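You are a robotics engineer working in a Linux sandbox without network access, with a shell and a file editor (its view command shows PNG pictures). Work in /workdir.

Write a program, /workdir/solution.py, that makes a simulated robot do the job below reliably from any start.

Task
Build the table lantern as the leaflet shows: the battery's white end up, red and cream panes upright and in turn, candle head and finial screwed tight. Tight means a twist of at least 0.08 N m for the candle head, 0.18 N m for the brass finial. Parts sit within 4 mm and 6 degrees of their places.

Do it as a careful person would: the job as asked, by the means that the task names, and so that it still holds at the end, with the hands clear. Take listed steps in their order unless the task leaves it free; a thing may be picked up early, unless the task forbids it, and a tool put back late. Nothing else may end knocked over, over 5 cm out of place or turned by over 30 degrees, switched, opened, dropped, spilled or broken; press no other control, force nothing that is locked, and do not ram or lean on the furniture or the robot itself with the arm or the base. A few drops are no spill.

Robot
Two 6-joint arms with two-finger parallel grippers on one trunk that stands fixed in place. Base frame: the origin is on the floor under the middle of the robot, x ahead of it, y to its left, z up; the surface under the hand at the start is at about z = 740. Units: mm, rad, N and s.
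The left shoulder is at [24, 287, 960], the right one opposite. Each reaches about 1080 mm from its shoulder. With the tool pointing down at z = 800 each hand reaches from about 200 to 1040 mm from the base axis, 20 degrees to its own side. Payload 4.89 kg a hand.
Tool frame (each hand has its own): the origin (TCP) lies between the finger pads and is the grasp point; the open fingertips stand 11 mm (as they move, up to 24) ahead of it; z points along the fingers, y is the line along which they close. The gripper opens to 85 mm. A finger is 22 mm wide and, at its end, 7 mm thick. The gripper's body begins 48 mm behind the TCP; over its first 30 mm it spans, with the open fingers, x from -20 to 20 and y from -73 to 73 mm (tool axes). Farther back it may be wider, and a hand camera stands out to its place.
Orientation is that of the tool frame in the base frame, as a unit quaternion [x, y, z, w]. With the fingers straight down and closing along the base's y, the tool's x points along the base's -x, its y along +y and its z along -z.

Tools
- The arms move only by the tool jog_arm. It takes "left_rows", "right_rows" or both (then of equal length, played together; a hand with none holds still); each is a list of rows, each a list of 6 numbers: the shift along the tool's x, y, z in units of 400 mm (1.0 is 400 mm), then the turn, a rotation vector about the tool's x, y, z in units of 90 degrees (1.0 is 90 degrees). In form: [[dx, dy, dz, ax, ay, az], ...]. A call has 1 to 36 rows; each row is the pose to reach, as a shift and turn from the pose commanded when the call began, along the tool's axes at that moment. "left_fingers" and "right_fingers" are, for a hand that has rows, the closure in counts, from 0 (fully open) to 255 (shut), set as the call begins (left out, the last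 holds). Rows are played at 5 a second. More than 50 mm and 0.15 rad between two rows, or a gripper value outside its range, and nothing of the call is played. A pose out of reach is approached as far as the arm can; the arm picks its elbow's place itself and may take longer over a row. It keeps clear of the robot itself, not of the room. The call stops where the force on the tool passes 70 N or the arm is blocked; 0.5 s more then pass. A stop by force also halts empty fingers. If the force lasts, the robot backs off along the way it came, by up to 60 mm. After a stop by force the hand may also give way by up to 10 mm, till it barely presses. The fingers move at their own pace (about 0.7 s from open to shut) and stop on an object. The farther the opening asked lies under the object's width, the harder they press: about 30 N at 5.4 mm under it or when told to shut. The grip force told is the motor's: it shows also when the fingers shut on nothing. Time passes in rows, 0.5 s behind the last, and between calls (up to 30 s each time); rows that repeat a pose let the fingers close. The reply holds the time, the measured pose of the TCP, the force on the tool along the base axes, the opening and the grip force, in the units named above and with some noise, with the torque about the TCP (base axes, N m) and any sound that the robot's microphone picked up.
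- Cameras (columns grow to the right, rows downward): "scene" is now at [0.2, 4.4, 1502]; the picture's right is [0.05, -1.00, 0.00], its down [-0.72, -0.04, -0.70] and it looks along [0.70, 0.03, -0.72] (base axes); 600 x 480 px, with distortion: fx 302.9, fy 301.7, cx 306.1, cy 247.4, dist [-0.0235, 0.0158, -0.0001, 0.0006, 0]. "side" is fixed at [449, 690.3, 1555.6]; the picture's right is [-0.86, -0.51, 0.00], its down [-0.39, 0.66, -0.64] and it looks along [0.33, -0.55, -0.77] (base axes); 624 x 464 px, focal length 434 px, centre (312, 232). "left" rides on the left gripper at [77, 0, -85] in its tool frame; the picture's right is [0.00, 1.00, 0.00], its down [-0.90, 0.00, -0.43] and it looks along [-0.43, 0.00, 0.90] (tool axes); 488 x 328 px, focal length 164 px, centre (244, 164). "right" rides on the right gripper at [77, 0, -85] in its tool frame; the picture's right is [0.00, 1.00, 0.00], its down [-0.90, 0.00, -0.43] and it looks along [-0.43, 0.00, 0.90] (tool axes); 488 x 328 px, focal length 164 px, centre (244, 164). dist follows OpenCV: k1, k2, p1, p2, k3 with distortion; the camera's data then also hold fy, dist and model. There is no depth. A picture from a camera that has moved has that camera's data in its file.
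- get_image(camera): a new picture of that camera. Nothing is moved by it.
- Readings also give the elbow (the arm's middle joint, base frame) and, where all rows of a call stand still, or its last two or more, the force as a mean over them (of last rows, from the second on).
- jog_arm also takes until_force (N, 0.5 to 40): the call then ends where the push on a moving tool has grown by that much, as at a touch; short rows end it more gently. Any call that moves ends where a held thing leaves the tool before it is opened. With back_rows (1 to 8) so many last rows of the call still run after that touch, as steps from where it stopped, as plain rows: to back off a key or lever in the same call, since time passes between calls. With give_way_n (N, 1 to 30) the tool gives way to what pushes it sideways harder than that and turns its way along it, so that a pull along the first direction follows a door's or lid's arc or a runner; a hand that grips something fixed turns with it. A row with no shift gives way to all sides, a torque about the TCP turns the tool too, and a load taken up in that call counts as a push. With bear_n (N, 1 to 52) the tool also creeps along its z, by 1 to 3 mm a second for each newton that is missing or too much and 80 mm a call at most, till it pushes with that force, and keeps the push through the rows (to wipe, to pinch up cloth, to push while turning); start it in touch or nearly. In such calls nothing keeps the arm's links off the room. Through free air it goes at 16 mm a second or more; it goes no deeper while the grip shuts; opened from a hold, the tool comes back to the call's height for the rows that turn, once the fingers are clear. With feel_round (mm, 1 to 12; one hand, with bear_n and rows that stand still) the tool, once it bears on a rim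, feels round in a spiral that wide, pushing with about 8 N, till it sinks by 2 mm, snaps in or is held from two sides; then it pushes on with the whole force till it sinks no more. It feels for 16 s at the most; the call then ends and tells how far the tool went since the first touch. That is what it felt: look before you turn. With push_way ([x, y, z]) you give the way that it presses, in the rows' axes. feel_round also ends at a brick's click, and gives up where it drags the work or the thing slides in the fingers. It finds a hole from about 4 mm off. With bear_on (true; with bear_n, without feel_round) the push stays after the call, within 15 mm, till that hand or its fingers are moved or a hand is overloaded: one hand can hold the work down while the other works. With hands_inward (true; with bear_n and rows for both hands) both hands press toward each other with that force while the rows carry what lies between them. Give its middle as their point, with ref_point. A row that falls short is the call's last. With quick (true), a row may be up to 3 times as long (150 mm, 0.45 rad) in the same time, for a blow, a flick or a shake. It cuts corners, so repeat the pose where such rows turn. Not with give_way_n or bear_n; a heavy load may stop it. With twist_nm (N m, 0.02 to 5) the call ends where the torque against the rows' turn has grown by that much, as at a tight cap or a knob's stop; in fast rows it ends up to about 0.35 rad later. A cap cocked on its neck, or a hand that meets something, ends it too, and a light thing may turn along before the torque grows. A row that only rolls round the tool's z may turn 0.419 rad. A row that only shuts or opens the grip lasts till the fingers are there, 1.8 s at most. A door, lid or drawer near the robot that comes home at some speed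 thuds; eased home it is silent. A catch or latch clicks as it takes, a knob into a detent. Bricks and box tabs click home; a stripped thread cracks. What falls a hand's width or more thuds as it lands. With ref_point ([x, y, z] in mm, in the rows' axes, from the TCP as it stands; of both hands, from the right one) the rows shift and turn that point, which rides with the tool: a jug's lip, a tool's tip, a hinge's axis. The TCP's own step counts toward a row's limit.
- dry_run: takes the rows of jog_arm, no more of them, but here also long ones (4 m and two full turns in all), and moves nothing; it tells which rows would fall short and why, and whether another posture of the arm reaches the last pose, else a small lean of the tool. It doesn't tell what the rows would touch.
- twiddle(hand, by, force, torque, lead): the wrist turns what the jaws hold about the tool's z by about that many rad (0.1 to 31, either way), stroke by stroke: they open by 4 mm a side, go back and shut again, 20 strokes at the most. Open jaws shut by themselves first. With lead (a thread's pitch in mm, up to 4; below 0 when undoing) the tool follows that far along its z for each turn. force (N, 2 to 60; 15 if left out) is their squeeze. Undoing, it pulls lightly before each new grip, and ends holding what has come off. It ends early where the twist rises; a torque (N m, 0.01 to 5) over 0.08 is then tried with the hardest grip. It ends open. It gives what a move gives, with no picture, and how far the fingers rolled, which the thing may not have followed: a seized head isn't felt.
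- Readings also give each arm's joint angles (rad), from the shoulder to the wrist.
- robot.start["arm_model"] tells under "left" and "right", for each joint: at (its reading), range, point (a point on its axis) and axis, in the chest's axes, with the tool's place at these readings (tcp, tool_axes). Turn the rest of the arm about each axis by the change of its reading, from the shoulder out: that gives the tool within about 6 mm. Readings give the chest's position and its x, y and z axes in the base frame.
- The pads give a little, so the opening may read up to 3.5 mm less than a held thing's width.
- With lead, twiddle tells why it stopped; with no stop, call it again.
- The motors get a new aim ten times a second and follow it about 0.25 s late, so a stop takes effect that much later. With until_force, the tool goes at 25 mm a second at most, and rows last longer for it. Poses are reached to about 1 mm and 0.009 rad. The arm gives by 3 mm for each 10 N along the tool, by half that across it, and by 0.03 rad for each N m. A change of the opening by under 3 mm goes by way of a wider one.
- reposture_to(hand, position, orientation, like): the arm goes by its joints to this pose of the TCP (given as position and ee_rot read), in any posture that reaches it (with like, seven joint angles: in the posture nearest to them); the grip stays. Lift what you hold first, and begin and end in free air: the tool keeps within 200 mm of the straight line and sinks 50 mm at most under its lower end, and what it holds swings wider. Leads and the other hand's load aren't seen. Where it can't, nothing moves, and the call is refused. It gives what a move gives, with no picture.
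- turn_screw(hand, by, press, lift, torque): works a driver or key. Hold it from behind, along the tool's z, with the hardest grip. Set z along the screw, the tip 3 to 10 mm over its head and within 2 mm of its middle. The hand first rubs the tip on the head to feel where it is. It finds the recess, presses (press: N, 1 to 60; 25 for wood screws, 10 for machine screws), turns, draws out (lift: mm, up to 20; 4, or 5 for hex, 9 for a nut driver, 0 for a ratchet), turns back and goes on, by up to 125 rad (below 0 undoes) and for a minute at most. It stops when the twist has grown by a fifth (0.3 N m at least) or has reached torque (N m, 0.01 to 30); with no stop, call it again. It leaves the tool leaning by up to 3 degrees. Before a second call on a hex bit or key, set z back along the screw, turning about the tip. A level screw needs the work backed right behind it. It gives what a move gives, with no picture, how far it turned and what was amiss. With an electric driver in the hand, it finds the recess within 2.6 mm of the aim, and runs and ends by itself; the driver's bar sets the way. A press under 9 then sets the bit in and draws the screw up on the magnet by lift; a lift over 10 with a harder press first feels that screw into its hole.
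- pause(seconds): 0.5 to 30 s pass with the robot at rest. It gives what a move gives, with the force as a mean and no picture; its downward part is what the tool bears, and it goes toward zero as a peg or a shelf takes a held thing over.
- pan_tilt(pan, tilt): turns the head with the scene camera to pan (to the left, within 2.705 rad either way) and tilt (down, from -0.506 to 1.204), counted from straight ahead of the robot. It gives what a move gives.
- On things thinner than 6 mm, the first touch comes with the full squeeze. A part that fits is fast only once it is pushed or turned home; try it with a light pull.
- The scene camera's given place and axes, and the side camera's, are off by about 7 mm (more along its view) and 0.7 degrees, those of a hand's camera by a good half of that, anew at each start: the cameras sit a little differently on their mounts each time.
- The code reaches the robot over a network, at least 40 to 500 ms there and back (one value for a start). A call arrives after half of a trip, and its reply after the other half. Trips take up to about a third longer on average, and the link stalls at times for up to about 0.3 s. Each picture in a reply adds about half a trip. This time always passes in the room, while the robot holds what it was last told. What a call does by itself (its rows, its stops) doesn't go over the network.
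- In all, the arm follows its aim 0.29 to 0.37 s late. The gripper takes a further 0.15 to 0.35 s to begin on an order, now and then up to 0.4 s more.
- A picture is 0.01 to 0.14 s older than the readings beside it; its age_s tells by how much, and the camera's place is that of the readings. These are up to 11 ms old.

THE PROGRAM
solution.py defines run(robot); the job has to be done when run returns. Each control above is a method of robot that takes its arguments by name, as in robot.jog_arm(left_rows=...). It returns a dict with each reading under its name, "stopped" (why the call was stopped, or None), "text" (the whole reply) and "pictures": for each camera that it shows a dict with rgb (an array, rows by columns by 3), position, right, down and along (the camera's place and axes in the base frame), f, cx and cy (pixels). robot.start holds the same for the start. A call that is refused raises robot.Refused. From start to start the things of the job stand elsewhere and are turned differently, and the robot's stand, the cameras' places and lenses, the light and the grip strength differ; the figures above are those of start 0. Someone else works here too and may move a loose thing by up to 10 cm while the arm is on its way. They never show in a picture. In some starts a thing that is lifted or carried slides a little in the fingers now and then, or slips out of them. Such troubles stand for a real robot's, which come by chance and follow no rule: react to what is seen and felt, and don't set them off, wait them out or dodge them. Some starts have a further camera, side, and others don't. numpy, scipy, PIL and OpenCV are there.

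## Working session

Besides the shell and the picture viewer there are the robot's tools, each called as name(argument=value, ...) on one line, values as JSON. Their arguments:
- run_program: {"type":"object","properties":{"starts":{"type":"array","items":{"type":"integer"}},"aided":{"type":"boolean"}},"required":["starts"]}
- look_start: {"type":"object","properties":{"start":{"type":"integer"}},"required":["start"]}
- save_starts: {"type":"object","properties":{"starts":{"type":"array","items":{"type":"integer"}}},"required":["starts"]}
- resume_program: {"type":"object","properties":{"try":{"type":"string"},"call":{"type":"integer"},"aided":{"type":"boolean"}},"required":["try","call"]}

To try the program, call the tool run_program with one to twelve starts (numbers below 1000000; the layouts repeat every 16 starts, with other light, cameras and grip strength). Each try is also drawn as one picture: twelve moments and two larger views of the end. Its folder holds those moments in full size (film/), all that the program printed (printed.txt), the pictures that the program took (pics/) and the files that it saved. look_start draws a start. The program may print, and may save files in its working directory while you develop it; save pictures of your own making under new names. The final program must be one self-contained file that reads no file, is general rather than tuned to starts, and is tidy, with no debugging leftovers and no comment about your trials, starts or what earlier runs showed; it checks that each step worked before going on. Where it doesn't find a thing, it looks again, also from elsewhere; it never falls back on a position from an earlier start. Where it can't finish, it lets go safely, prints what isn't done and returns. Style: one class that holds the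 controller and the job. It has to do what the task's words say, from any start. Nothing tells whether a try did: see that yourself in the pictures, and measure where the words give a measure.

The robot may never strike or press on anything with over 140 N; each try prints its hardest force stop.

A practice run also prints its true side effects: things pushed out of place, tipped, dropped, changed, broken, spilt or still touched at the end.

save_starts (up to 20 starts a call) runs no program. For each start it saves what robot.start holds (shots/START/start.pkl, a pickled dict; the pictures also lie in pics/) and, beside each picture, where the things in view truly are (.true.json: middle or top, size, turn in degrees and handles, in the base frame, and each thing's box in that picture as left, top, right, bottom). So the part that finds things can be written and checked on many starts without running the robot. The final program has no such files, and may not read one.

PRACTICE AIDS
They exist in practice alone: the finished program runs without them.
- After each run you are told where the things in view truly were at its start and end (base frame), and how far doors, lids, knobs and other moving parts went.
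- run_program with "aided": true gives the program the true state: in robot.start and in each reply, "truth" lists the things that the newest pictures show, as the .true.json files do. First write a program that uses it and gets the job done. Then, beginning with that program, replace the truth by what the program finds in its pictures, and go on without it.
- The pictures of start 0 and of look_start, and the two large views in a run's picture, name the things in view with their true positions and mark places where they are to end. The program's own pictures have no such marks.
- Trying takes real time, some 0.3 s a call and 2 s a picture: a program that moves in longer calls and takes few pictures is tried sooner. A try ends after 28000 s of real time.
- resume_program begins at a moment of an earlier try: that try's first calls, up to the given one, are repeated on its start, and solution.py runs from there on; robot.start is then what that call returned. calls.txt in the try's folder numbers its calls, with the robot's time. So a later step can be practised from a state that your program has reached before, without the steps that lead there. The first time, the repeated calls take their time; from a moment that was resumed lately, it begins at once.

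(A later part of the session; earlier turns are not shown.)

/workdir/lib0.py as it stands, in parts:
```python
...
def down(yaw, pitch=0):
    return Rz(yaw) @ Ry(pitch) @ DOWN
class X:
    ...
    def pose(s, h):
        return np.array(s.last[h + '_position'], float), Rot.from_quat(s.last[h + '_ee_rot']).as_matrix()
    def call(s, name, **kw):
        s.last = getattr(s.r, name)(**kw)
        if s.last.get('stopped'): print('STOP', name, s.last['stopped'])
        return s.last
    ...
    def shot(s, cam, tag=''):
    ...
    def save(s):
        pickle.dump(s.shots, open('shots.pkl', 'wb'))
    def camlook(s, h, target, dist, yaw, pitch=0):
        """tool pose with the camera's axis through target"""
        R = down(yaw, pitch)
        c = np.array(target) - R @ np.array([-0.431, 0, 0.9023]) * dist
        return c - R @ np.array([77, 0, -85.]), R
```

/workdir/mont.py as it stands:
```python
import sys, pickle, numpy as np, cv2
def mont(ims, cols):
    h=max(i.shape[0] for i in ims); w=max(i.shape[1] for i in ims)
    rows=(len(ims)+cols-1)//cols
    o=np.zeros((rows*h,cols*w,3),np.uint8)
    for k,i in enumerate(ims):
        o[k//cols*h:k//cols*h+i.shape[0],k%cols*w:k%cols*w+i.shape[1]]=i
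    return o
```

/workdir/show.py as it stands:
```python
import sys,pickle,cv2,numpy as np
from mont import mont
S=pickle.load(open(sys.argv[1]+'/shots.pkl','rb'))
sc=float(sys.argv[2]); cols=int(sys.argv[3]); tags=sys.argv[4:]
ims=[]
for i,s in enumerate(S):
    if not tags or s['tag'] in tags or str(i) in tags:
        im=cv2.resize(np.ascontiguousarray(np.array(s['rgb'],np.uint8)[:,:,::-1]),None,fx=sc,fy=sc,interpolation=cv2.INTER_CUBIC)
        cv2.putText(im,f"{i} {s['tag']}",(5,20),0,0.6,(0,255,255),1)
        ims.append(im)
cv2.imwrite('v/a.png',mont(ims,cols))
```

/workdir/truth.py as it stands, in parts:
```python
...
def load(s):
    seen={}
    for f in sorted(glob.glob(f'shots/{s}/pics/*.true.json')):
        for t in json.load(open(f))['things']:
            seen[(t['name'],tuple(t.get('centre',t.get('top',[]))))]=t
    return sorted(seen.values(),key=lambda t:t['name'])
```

View /workdir/v/a.png

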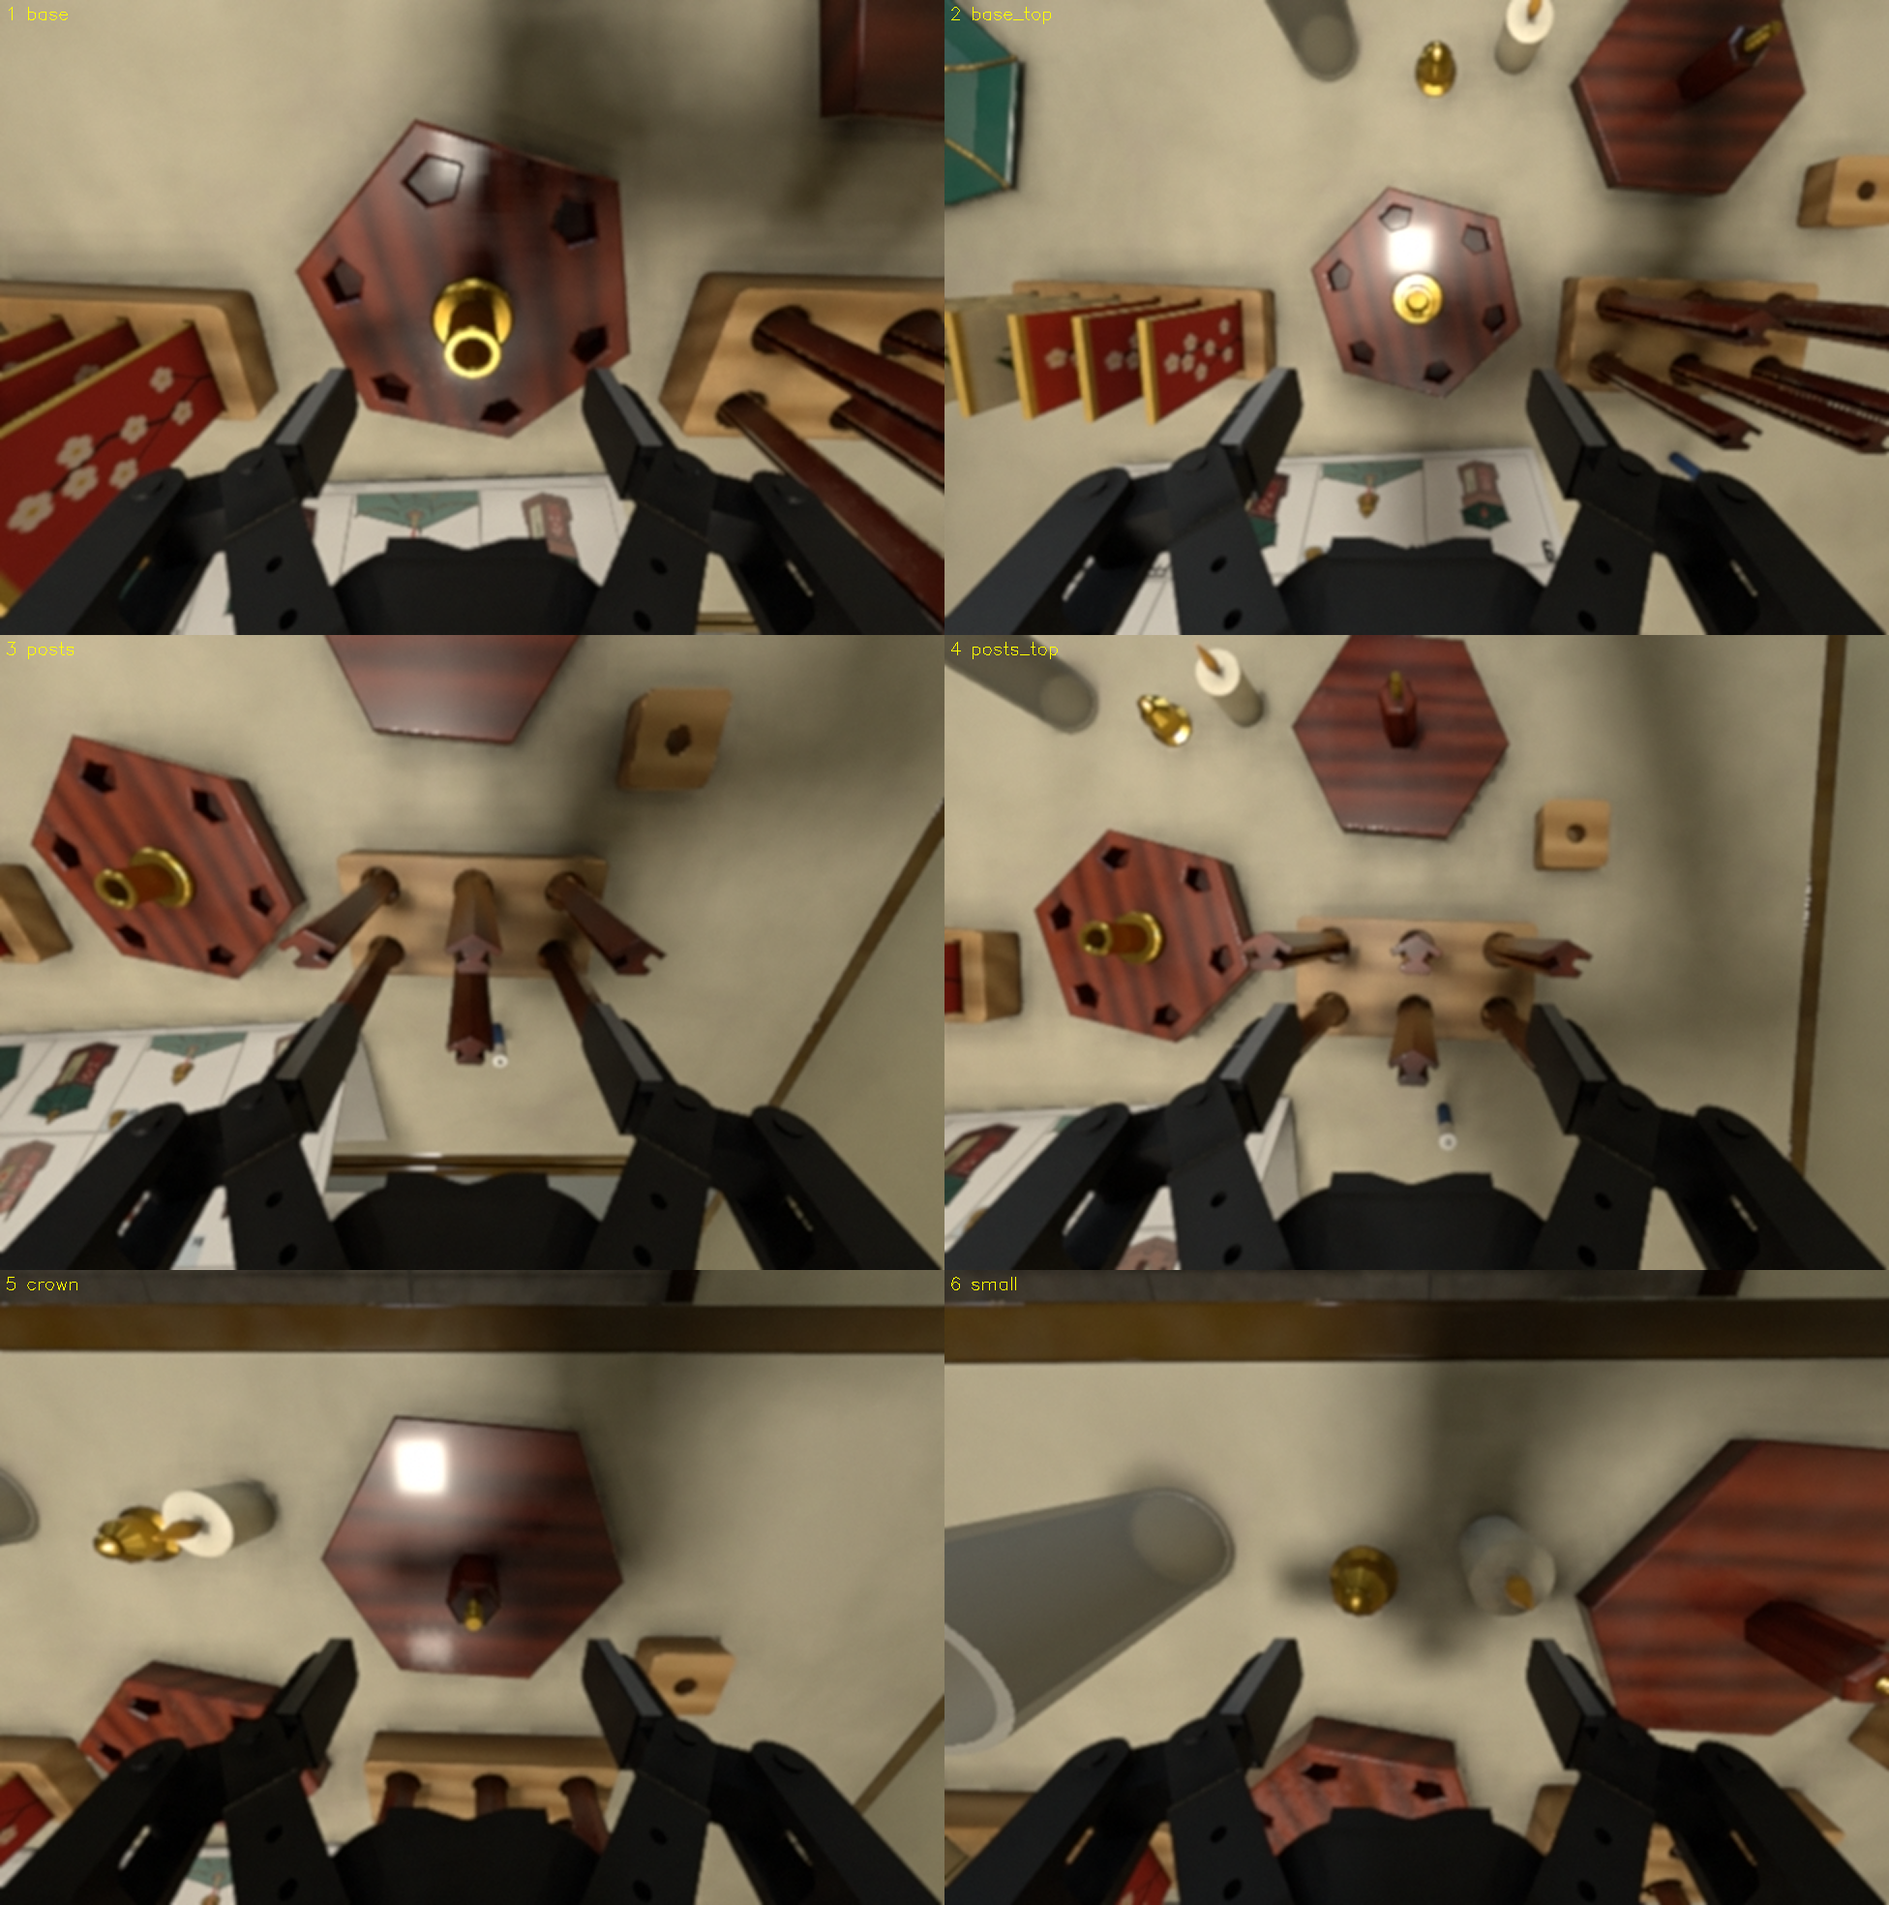

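```bash
cd /workdir; python3 show.py runs/003_start0 1.6 2 small_side block panes panes_side roof roof_side; python3 - <<'E'
import pickle,cv2,numpy as np
S=pickle.load(open('runs/003_start0/shots.pkl','rb'))
s=[s for s in S if s['tag']=='leaflet'][0]
cv2.imwrite('v/b.png',cv2.resize(s['rgb'][::-1,::-1,::-1].copy(),None,fx=2.5,fy=2.5,interpolation=cv2.INTER_CUBIC))
E
```

```text
(no output)
```

View /workdir/v/a.png

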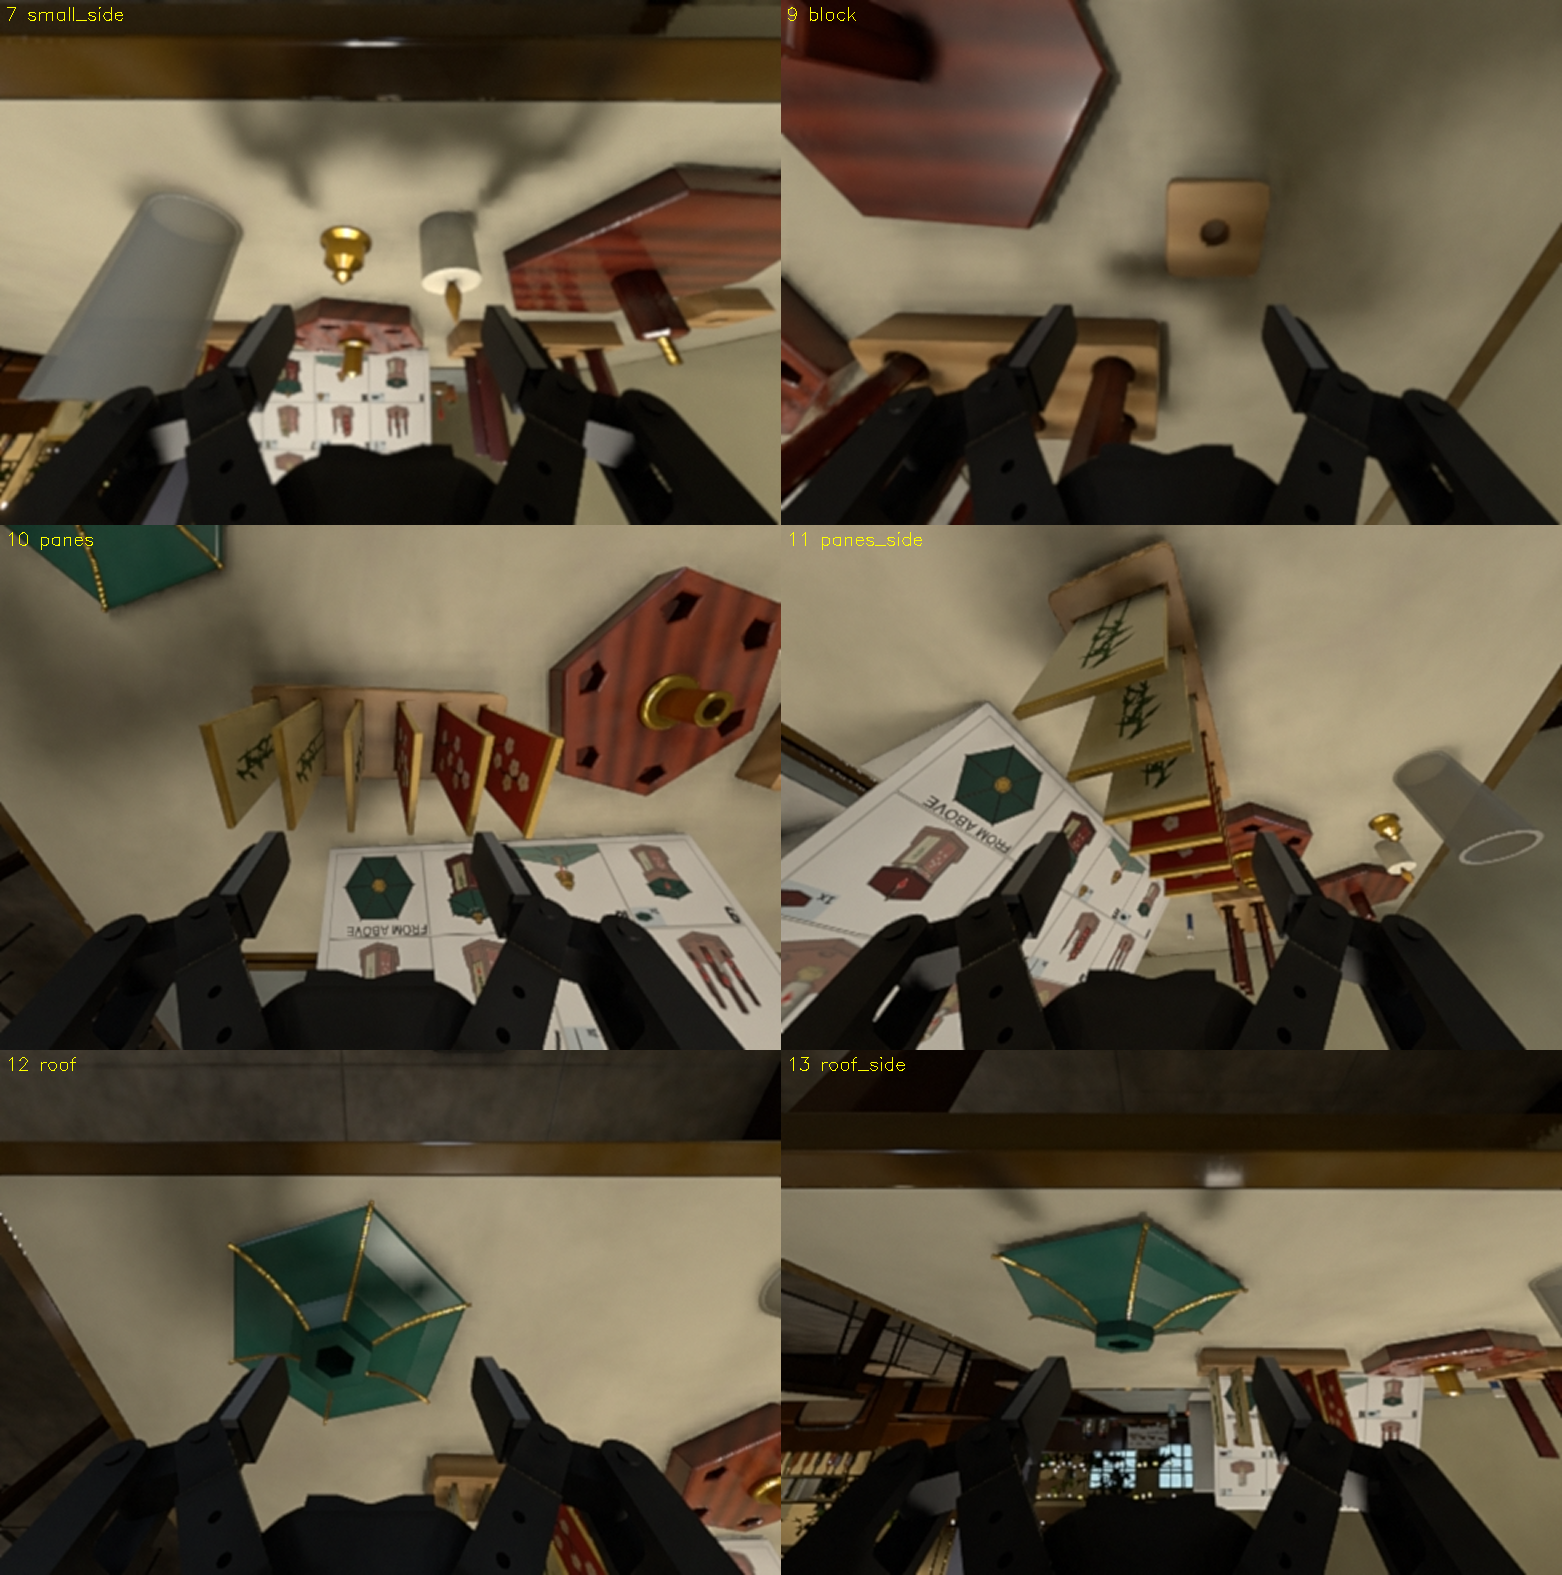

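View /workdir/v/b.png

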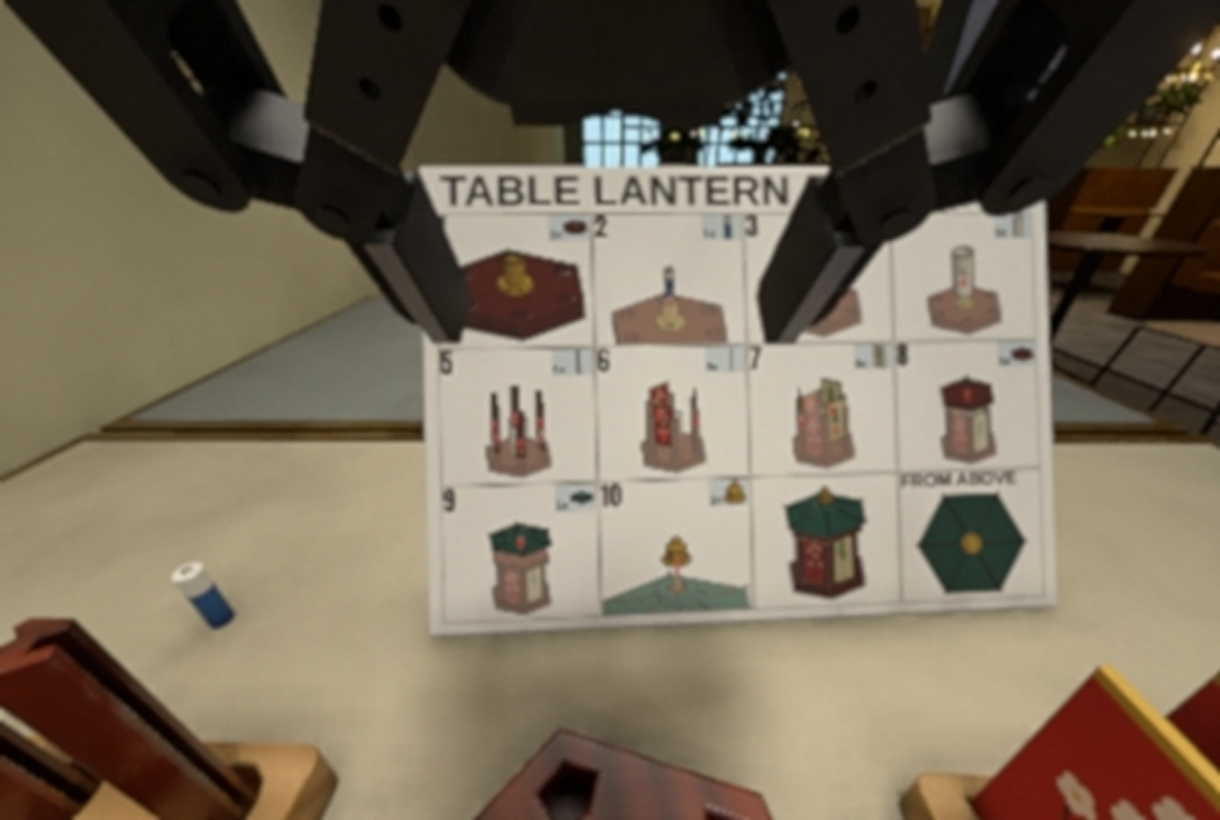

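```bash
cd /workdir; cat lib0.py > solution.py; cat >> solution.py <<'E'
class Y(X):
    def __init__(s, robot):
        X.__init__(s, robot)
        s.cmd = {h: s.pose(h) for h in ('left','right')}
    def move(s, h, p=None, R=None, fingers=None, step=40, hold=0, **kw):
        p0, R0 = s.cmd[h]
        p = p0 if p is None else np.array(p, float)
        R = R0 if R is None else R
        d = R0.T @ (p - p0); w = Rot.from_matrix(R0.T @ R).as_rotvec()
        n = int(max(1, np.ceil(np.linalg.norm(d) / step), np.ceil(np.linalg.norm(w) / 0.14)))
        rows = [list(d * k / n / 400) + list(w * k / n / (np.pi / 2)) for k in range(1, n + 1)]
        rows += [rows[-1]] * hold
        a = {h + '_rows': [[float(v) for v in r] for r in rows]}
        if fingers is not None: a[h + '_fingers'] = int(fingers)
        s.cmd[h] = (p, R)
        r = s.call('jog_arm', **a, **kw)
        return r
    def err(s, h, tag=''):
        p, R = s.pose(h); pc, Rc = s.cmd[h]
        print(tag, 't', s.last['time_s'], 'err', (p - pc).round(1), (Rot.from_matrix(R @ Rc.T).as_rotvec()*1000).round(0), 'F', s.last[h+'_wrist_force'], s.last[h+'_moment'], 'w', s.last[h+'_grip_width'], s.last[h+'_gripper_force'])
def run(robot):
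    x = Y(robot)
    L='left'
    x.move('right',[500,-450,1050],down(0))
    x.move(L,[700,188,1000],down(0)); x.err(L,'a')
    for i in range(3):
        x.call('pause',seconds=0.5); x.err(L,'pause')
    for d in ([0.3,0,0],[0.3,0,0],[0.3,0,0],[1,0,0],[-0.3,0,0],[-0.3,0,0],[-1,0,0],[-3,0,0],[0,0.5,0],[0,0.5,0],[0,-0.5,0],[0,-2,0],[0,0,-5],[0,0,-20],[0,0,20],[0,0,1],[0,0,-1]):
        x.move(L,x.cmd[L][0]+d); x.err(L,str(d))
    for c in (50,100,150,200,230,255,200,150,100,50,0):
        x.move(L,fingers=c,hold=3); x.err(L,'fing %d'%c)
        if c in (255,): x.shot(L,'closed')
    for k,(yaw,pitch,d) in enumerate([(0,0,200),(0,-20,210),(90,0,230),(170,0,240),(90,0,300),(0,0,300),(-90,0,230),(-140,0,240),(-60,-15,220),(0,0,160)]):
        p,R=x.camlook(L,[824,188,765],d,yaw,pitch)
        p[2]=max(p[2],905 if k not in (0,9) else 0)
        p0=x.cmd[L][0]
        x.move(L,[p0[0],p0[1],max(p0[2],930)])
        x.move(L,[p[0],p[1],max(p[2],930)],R); x.err(L,'v%d'%k)
        x.move(L,p,R,hold=1); x.err(L,'v%d'%k)
        x.shot(L,'cal%d'%k)
    x.move(L,[824,188,860],down(0),fingers=100)
    x.move(L,[824,188,800],step=20); x.err(L,'at tube')
    x.shot(L,'tube')
    x.move(L,fingers=255,hold=4); x.err(L,'grip')
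    x.call('pause',seconds=1); x.err(L,'pause')
    x.move(L,[824,188,815],step=5); x.err(L,'lift')
    x.call('pause',seconds=1); x.err(L,'pause')
    x.shot(L,'lifted')
    x.move(L,[750,188,815],down(-40),step=15); x.err(L,'moved')
    x.move(L,[750,188,800],step=5); x.err(L,'down')
    x.move(L,fingers=100,hold=3)
    x.move(L,[750,188,950]); x.err(L,'up')
    x.save()
E
```

```text
(no output)
```

run_program(starts=[0])

```text
start 0: the program ran to its end; ended at 148 s after 86 calls; force stops 0; side effects: none; picture: runs/004_start0/film.png
truly, at the start (base frame, mm): lantern base middle [824.0, 188.0, 772.0], turned 15.0 degrees; lantern post middle [831.0, 492.0, 817.0], turned 179.0 degrees; red lantern pane middle [857.0, 36.0, 808.0], turned -2.0 degrees; lantern post middle [829.0, 422.0, 817.0], turned 179.0 degrees; cream lantern pane middle [853.0, -69.0, 808.0], turned -2.0 degrees; lantern post middle [827.0, 352.0, 817.0], turned 179.0 degrees; red lantern pane middle [856.0, 1.0, 808.0], turned -2.0 degrees; lantern post middle [885.0, 491.0, 817.0], turned 179.0 degrees; cream lantern pane middle [852.0, -104.0, 808.0], turned -2.0 degrees; lantern post middle [883.0, 421.0, 817.0], turned 179.0 degrees; red lantern pane middle [855.0, -34.0, 808.0], turned -2.0 degrees; lantern post middle [881.0, 351.0, 817.0], turned 179.0 degrees; cream lantern pane middle [851.0, -139.0, 808.0], turned -2.0 degrees; blue battery middle [986.0, 448.0, 764.0], turned -65.0 degrees; frosted chimney middle [614.0, 111.0, 790.0], turned 4.0 degrees; lantern crown middle [652.0, 408.0, 779.0], turned -94.0 degrees
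truly, at the end (base frame, mm): lantern base middle [748.0, 194.0, 772.0], turned -26.0 degrees; lantern post middle [831.0, 492.0, 817.0], turned 179.0 degrees; red lantern pane middle [857.0, 36.0, 808.0], turned -2.0 degrees; lantern post middle [829.0, 422.0, 817.0], turned 179.0 degrees; cream lantern pane middle [853.0, -69.0, 808.0], turned -2.0 degrees; lantern post middle [827.0, 352.0, 817.0], turned 179.0 degrees; red lantern pane middle [856.0, 1.0, 808.0], turned -2.0 degrees; lantern post middle [885.0, 491.0, 817.0], turned 179.0 degrees; cream lantern pane middle [852.0, -104.0, 808.0], turned -2.0 degrees; lantern post middle [883.0, 421.0, 817.0], turned 179.0 degrees; red lantern pane middle [855.0, -34.0, 808.0], turned -2.0 degrees; lantern post middle [881.0, 351.0, 817.0], turned 179.0 degrees; cream lantern pane middle [851.0, -139.0, 808.0], turned -2.0 degrees; blue battery middle [986.0, 448.0, 764.0], turned -65.0 degrees; frosted chimney middle [614.0, 111.0, 790.0], turned 4.0 degrees; lantern crown middle [652.0, 408.0, 779.0], turned -94.0 degrees
1, 0.1, 0.2] [-0.02, 0.01, 0.04] w 84.7 0.0
v1 t 69.8 err [-1.2 -2.4 -0.3] [ 2. -1.  0.] F [1.0, -0.2, -0.4] [-0.01, 0.03, 0.0] w 84.7 0.1
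v2 t 75.5 err [0.4 0.1 0.2] [0. 0. 1.] F [-0.5, -0.2, 0.7] [-0.02, -0.03, 0.0] w 84.7 0.1
v2 t 77.2 err [-0.2  1.8 -0.3] [0. 0. 0.] F [-0.8, -0.4, -0.1] [0.01, -0.01, 0.02] w 84.7 0.0
v3 t 82.5 err [-0.   0.8 -0.2] [ -4.   0. -34.] F [-0.4, 1.4, -0.3] [0.03, 0.02, -0.02] w 84.7 0.1
v3 t 84.0 err [-1.3  1.7 -0.3] [ -2.   0. -36.] F [0.3, -0.2, 0.3] [-0.01, -0.01, -0.03] w 84.7 0.1
v4 t 89.2 err [-2.1  1.4 -0.1] [ -0.  -3. -34.] F [-0.3, -0.4, -0.7] [0.02, 0.01, -0.01] w 84.7 0.0
v4 t 90.8 err [-2.1  1.5 -0.2] [ -0.  -3. -31.] F [0.0, 0.2, 0.7] [0.01, 0.03, 0.0] w 84.7 0.1
v5 t 96.4 err [-0.8  3.5  0.6] [ -2.  -2. -32.] F [0.9, 0.0, 0.1] [-0.01, 0.0, -0.04] w 84.7 0.1
v5 t 97.9 err [-0.7  3.4  0.6] [ -2.  -2. -30.] F [-0.2, 0.4, -0.2] [-0.02, -0.01, 0.0] w 84.7 0.1
v6 t 103.6 err [ 0.4  1.5 -0.1] [ -1.   4. -34.] F [0.6, -0.9, 0.1] [0.05, 0.02, -0.01] w 84.7 0.0
v6 t 105.1 err [ 0.1  2.3 -0.3] [ -1.   4. -31.] F [0.3, -0.6, 0.1] [0.0, 0.0, 0.03] w 84.7 0.1
v7 t 109.7 err [ 0.2  1.6 -0.6] [ -4.  -1. -36.] F [0.2, 0.3, 0.1] [-0.01, -0.03, 0.02] w 84.7 0.0
v7 t 111.2 err [-1.7 -0.1  0.2] [ -4.  -1. -36.] F [-0.3, -0.2, -0.5] [-0.01, 0.03, 0.0] w 84.7 0.1
v8 t 116.7 err [1.3 1.8 0. ] [ -2.   1. -34.] F [0.5, -0.4, 0.6] [-0.02, -0.07, 0.02] w 84.7 0.1
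v8 t 118.3 err [ 2.   2.  -0.7] [ -1.   1. -36.] F [0.7, 0.0, -0.3] [0.0, -0.03, 0.0] w 84.7 0.0
v9 t 123.0 err [-0.5  2.5 -1.6] [ -4.  -2. -30.] F [0.7, -0.5, 0.5] [-0.01, -0.01, -0.01] w 84.7 0.1
v9 t 124.9 err [0.3 0.4 0.3] [ -4.  -2. -32.] F [-0.4, -0.7, 0.0] [0.01, 0.02, 0.02] w 84.7 0.0
at tube t 129.4 err [1.7 0.1 1.6] [ -4.  -2. -32.] F [1.6, 0.5, 0.5] [-0.01, -0.02, 0.01] w 51.8 0.0
grip t 132.8 err [1.8 0.2 1.8] [ -4.  -2. -30.] F [0.5, 0.4, 0.1] [-0.02, -0.02, 0.13] w 24.6 29.8
pause t 134.8 err [1.8 0.2 1.8] [ -4.  -2. -28.] F [0.1, 0.7, 0.1] [-0.17, 0.06, 0.19] w 24.6 29.8
lift t 136.6 err [ 0.2 -0.1  0.6] [ -4.  -2. -32.] F [0.1, -0.5, -6.6] [0.01, -0.02, 0.01] w 24.2 30.2
pause t 138.6 err [0.3 0.  0.5] [ -4.  -2. -32.] F [0.2, 0.1, -5.6] [-0.01, 0.0, 0.01] w 24.2 29.6
moved t 141.6 err [0.4 4.5 0.9] [  3.   1. -29.] F [0.7, -0.2, -5.6] [0.03, 0.02, -0.01] w 24.2 29.6
down t 143.4 err [-0.1  4.5  1.8] [  3.   3. -28.] F [-0.3, 1.0, -3.3] [0.01, 0.04, 0.03] w 24.2 30.0
up t 148.2 err [ 1.4  6.3 -0.7] [  1.   2. -37.] F [0.1, 0.2, -0.3] [-0.02, 0.01, 0.0] w 52.1 0.1
```

```bash
cd /workdir; head -42 runs/004_start0/printed.txt | cut -c1-150
```

```text
a t 4.3 err [ 0.3  1.6 -1.4] [0. 2. 0.] F [0.7, 0.6, 0.8] [0.01, 0.01, 0.04] w 85.2 0.1
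pause t 5.8 err [ 0.   1.6 -1.5] [0. 0. 0.] F [-0.2, 0.6, -0.3] [-0.01, -0.01, 0.0] w 85.2 0.0
pause t 7.2 err [ 0.1  1.6 -1.5] [0. 0. 0.] F [0.5, -0.4, -0.1] [-0.02, -0.04, 0.0] w 85.2 0.0
pause t 8.8 err [ 0.1  1.6 -1.6] [0. 0. 0.] F [-0.1, -0.2, 0.5] [0.0, 0.02, 0.0] w 85.2 0.0
[0.3, 0, 0] t 10.1 err [-0.1  0.5 -0.1] [0. 0. 0.] F [0.0, 0.6, 0.1] [-0.02, 0.0, -0.03] w 85.2 0.1
[0.3, 0, 0] t 11.6 err [-0.4  0.5 -0.1] [0. 0. 0.] F [-0.2, 0.2, 0.9] [-0.01, 0.0, -0.01] w 85.2 0.1
[0.3, 0, 0] t 12.8 err [ 0.1  0.7 -0.2] [0. 0. 0.] F [0.1, 0.8, 0.6] [0.02, 0.06, 0.0] w 85.2 0.0
[1, 0, 0] t 14.3 err [-0.9  0.7 -0.2] [0. 0. 0.] F [0.3, 0.3, 0.2] [-0.02, 0.0, 0.0] w 85.2 0.1
[-0.3, 0, 0] t 15.7 err [-0.4 -0.4  0.7] [0. 0. 0.] F [0.1, -0.3, -0.3] [0.02, 0.0, 0.0] w 85.2 0.1
[-0.3, 0, 0] t 17.0 err [-0.2 -0.4  0.7] [0. 0. 0.] F [0.2, -0.3, -0.5] [-0.02, 0.01, 0.0] w 85.2 0.1
[-1, 0, 0] t 18.3 err [ 0.8 -0.4  0.7] [0. 0. 0.] F [-0.5, 0.2, -0.2] [0.03, -0.03, 0.0] w 85.2 0.1
[-3, 0, 0] t 19.6 err [-0.1 -0.3  0.5] [0. 0. 0.] F [0.3, -0.6, 0.6] [0.02, 0.0, -0.01] w 85.2 0.1
[0, 0.5, 0] t 21.0 err [ 0.  -0.9  0.5] [0. 0. 0.] F [0.0, 0.5, -0.2] [0.0, -0.03, 0.0] w 85.2 0.1
[0, 0.5, 0] t 22.3 err [-0.2 -0.5  0.6] [0. 0. 0.] F [0.6, -0.4, -0.6] [0.02, 0.03, 0.0] w 85.2 0.0
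[0, -0.5, 0] t 23.8 err [-0.2 -0.1  0.6] [0. 0. 0.] F [-0.9, 0.4, -0.1] [0.04, 0.02, -0.04] w 85.2 0.1
[0, -2, 0] t 25.1 err [ 0.1 -0.1  0.6] [0. 0. 0.] F [-0.1, 0.1, 0.3] [-0.01, 0.02, -0.02] w 85.2 0.0
[0, 0, -5] t 26.4 err [0.2 0.1 0.3] [0. 0. 0.] F [-0.1, -0.2, -0.5] [-0.03, -0.01, 0.02] w 85.2 0.0
[0, 0, -20] t 27.8 err [ 0.1 -1.1 -0.1] [0. 0. 0.] F [0.3, 0.3, -0.7] [-0.02, 0.0, 0.0] w 85.2 0.0
[0, 0, 20] t 29.2 err [ 0.2 -1.  -0.7] [0. 0. 0.] F [-0.2, 0.1, -1.0] [0.01, -0.01, 0.02] w 85.2 0.0
[0, 0, 1] t 30.5 err [ 0.3  0.  -0.5] [0. 0. 0.] F [0.6, -0.3, -1.0] [0.02, -0.02, 0.03] w 85.2 0.1
[0, 0, -1] t 31.8 err [-0.7 -0.1  0.3] [0. 0. 0.] F [-0.8, -0.5, 0.1] [-0.01, -0.01, -0.05] w 85.2 0.1
fing 50 t 34.2 err [-0.7 -0.1  0.3] [0. 0. 0.] F [0.8, 0.2, 0.7] [0.0, 0.0, 0.0] w 68.6 0.1
fing 100 t 36.6 err [-0.8 -0.1  0.3] [0. 0. 0.] F [-0.1, 0.4, 0.2] [-0.01, 0.03, 0.03] w 52.3 0.2
fing 150 t 39.2 err [-0.8 -0.1  0.3] [0. 0. 0.] F [0.2, 0.3, 0.4] [-0.02, 0.02, 0.0] w 35.0 0.0
fing 200 t 41.7 err [-0.8 -0.1  0.3] [0. 0. 0.] F [-1.0, 0.2, -0.4] [0.0, 0.0, 0.01] w 18.3 0.1
fing 230 t 44.1 err [-0.7 -0.1  0.3] [0. 0. 0.] F [-0.5, -0.2, 0.2] [0.01, -0.01, -0.06] w 8.7 0.2
fing 255 t 46.5 err [-0.7  0.   0.3] [0. 0. 0.] F [-0.9, -0.1, -0.3] [0.0, 0.01, 0.01] w 0.1 24.4
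fing 200 t 49.6 err [-0.7  0.   0.3] [0. 0. 0.] F [-0.1, -0.5, -0.5] [-0.02, -0.01, 0.01] w 18.0 0.1
fing 150 t 52.2 err [-0.8 -0.1  0.3] [0. 0. 0.] F [-0.7, -0.6, -0.3] [-0.02, -0.04, 0.0] w 34.8 0.1
fing 100 t 54.5 err [-0.7  0.   0.3] [0. 0. 0.] F [0.4, 0.4, 0.1] [0.02, 0.02, 0.0] w 52.2 0.1
fing 50 t 56.8 err [-0.7  0.   0.3] [0. 0. 0.] F [-0.1, 0.1, -0.2] [0.02, 0.0, 0.04] w 69.0 0.1
fing 0 t 59.2 err [-0.8 -0.1  0.3] [0. 0. 0.] F [0.0, 0.2, -0.8] [-0.02, -0.04, -0.01] w 84.7 0.1
v0 t 62.5 err [-2.   1.1  1.8] [0. 2. 0.] F [-0.1, -0.3, 0.5] [0.02, 0.02, 0.02] w 84.7 0.2
v0 t 64.2 err [-1.6 -3.   2.8] [0. 0. 0.] F [0.2, -0.4, -0.5] [0.0, 0.03, 0.01] w 84.7 0.0
v1 t 68.3 err [-0.5 -2.1  0.4] [ 0. -3.  0.] F [-0.1, 0.1, 0.2] [-0.02, 0.01, 0.04] w 84.7 0.0
v1 t 69.8 err [-1.2 -2.4 -0.3] [ 2. -1.  0.] F [1.0, -0.2, -0.4] [-0.01, 0.03, 0.0] w 84.7 0.1
v2 t 75.5 err [0.4 0.1 0.2] [0. 0. 1.] F [-0.5, -0.2, 0.7] [-0.02, -0.03, 0.0] w 84.7 0.1
v2 t 77.2 err [-0.2  1.8 -0.3] [0. 0. 0.] F [-0.8, -0.4, -0.1] [0.01, -0.01, 0.02] w 84.7 0.0
v3 t 82.5 err [-0.   0.8 -0.2] [ -4.   0. -34.] F [-0.4, 1.4, -0.3] [0.03, 0.02, -0.02] w 84.7 0.1
v3 t 84.0 err [-1.3  1.7 -0.3] [ -2.   0. -36.] F [0.3, -0.2, 0.3] [-0.01, -0.01, -0.03] w 84.7 0.1
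v4 t 89.2 err [-2.1  1.4 -0.1] [ -0.  -3. -34.] F [-0.3, -0.4, -0.7] [0.02, 0.01, -0.01] w 84.7 0.0
v4 t 90.8 err [-2.1  1.5 -0.2] [ -0.  -3. -31.] F [0.0, 0.2, 0.7] [0.01, 0.03, 0.0] w 84.7 0.1
```

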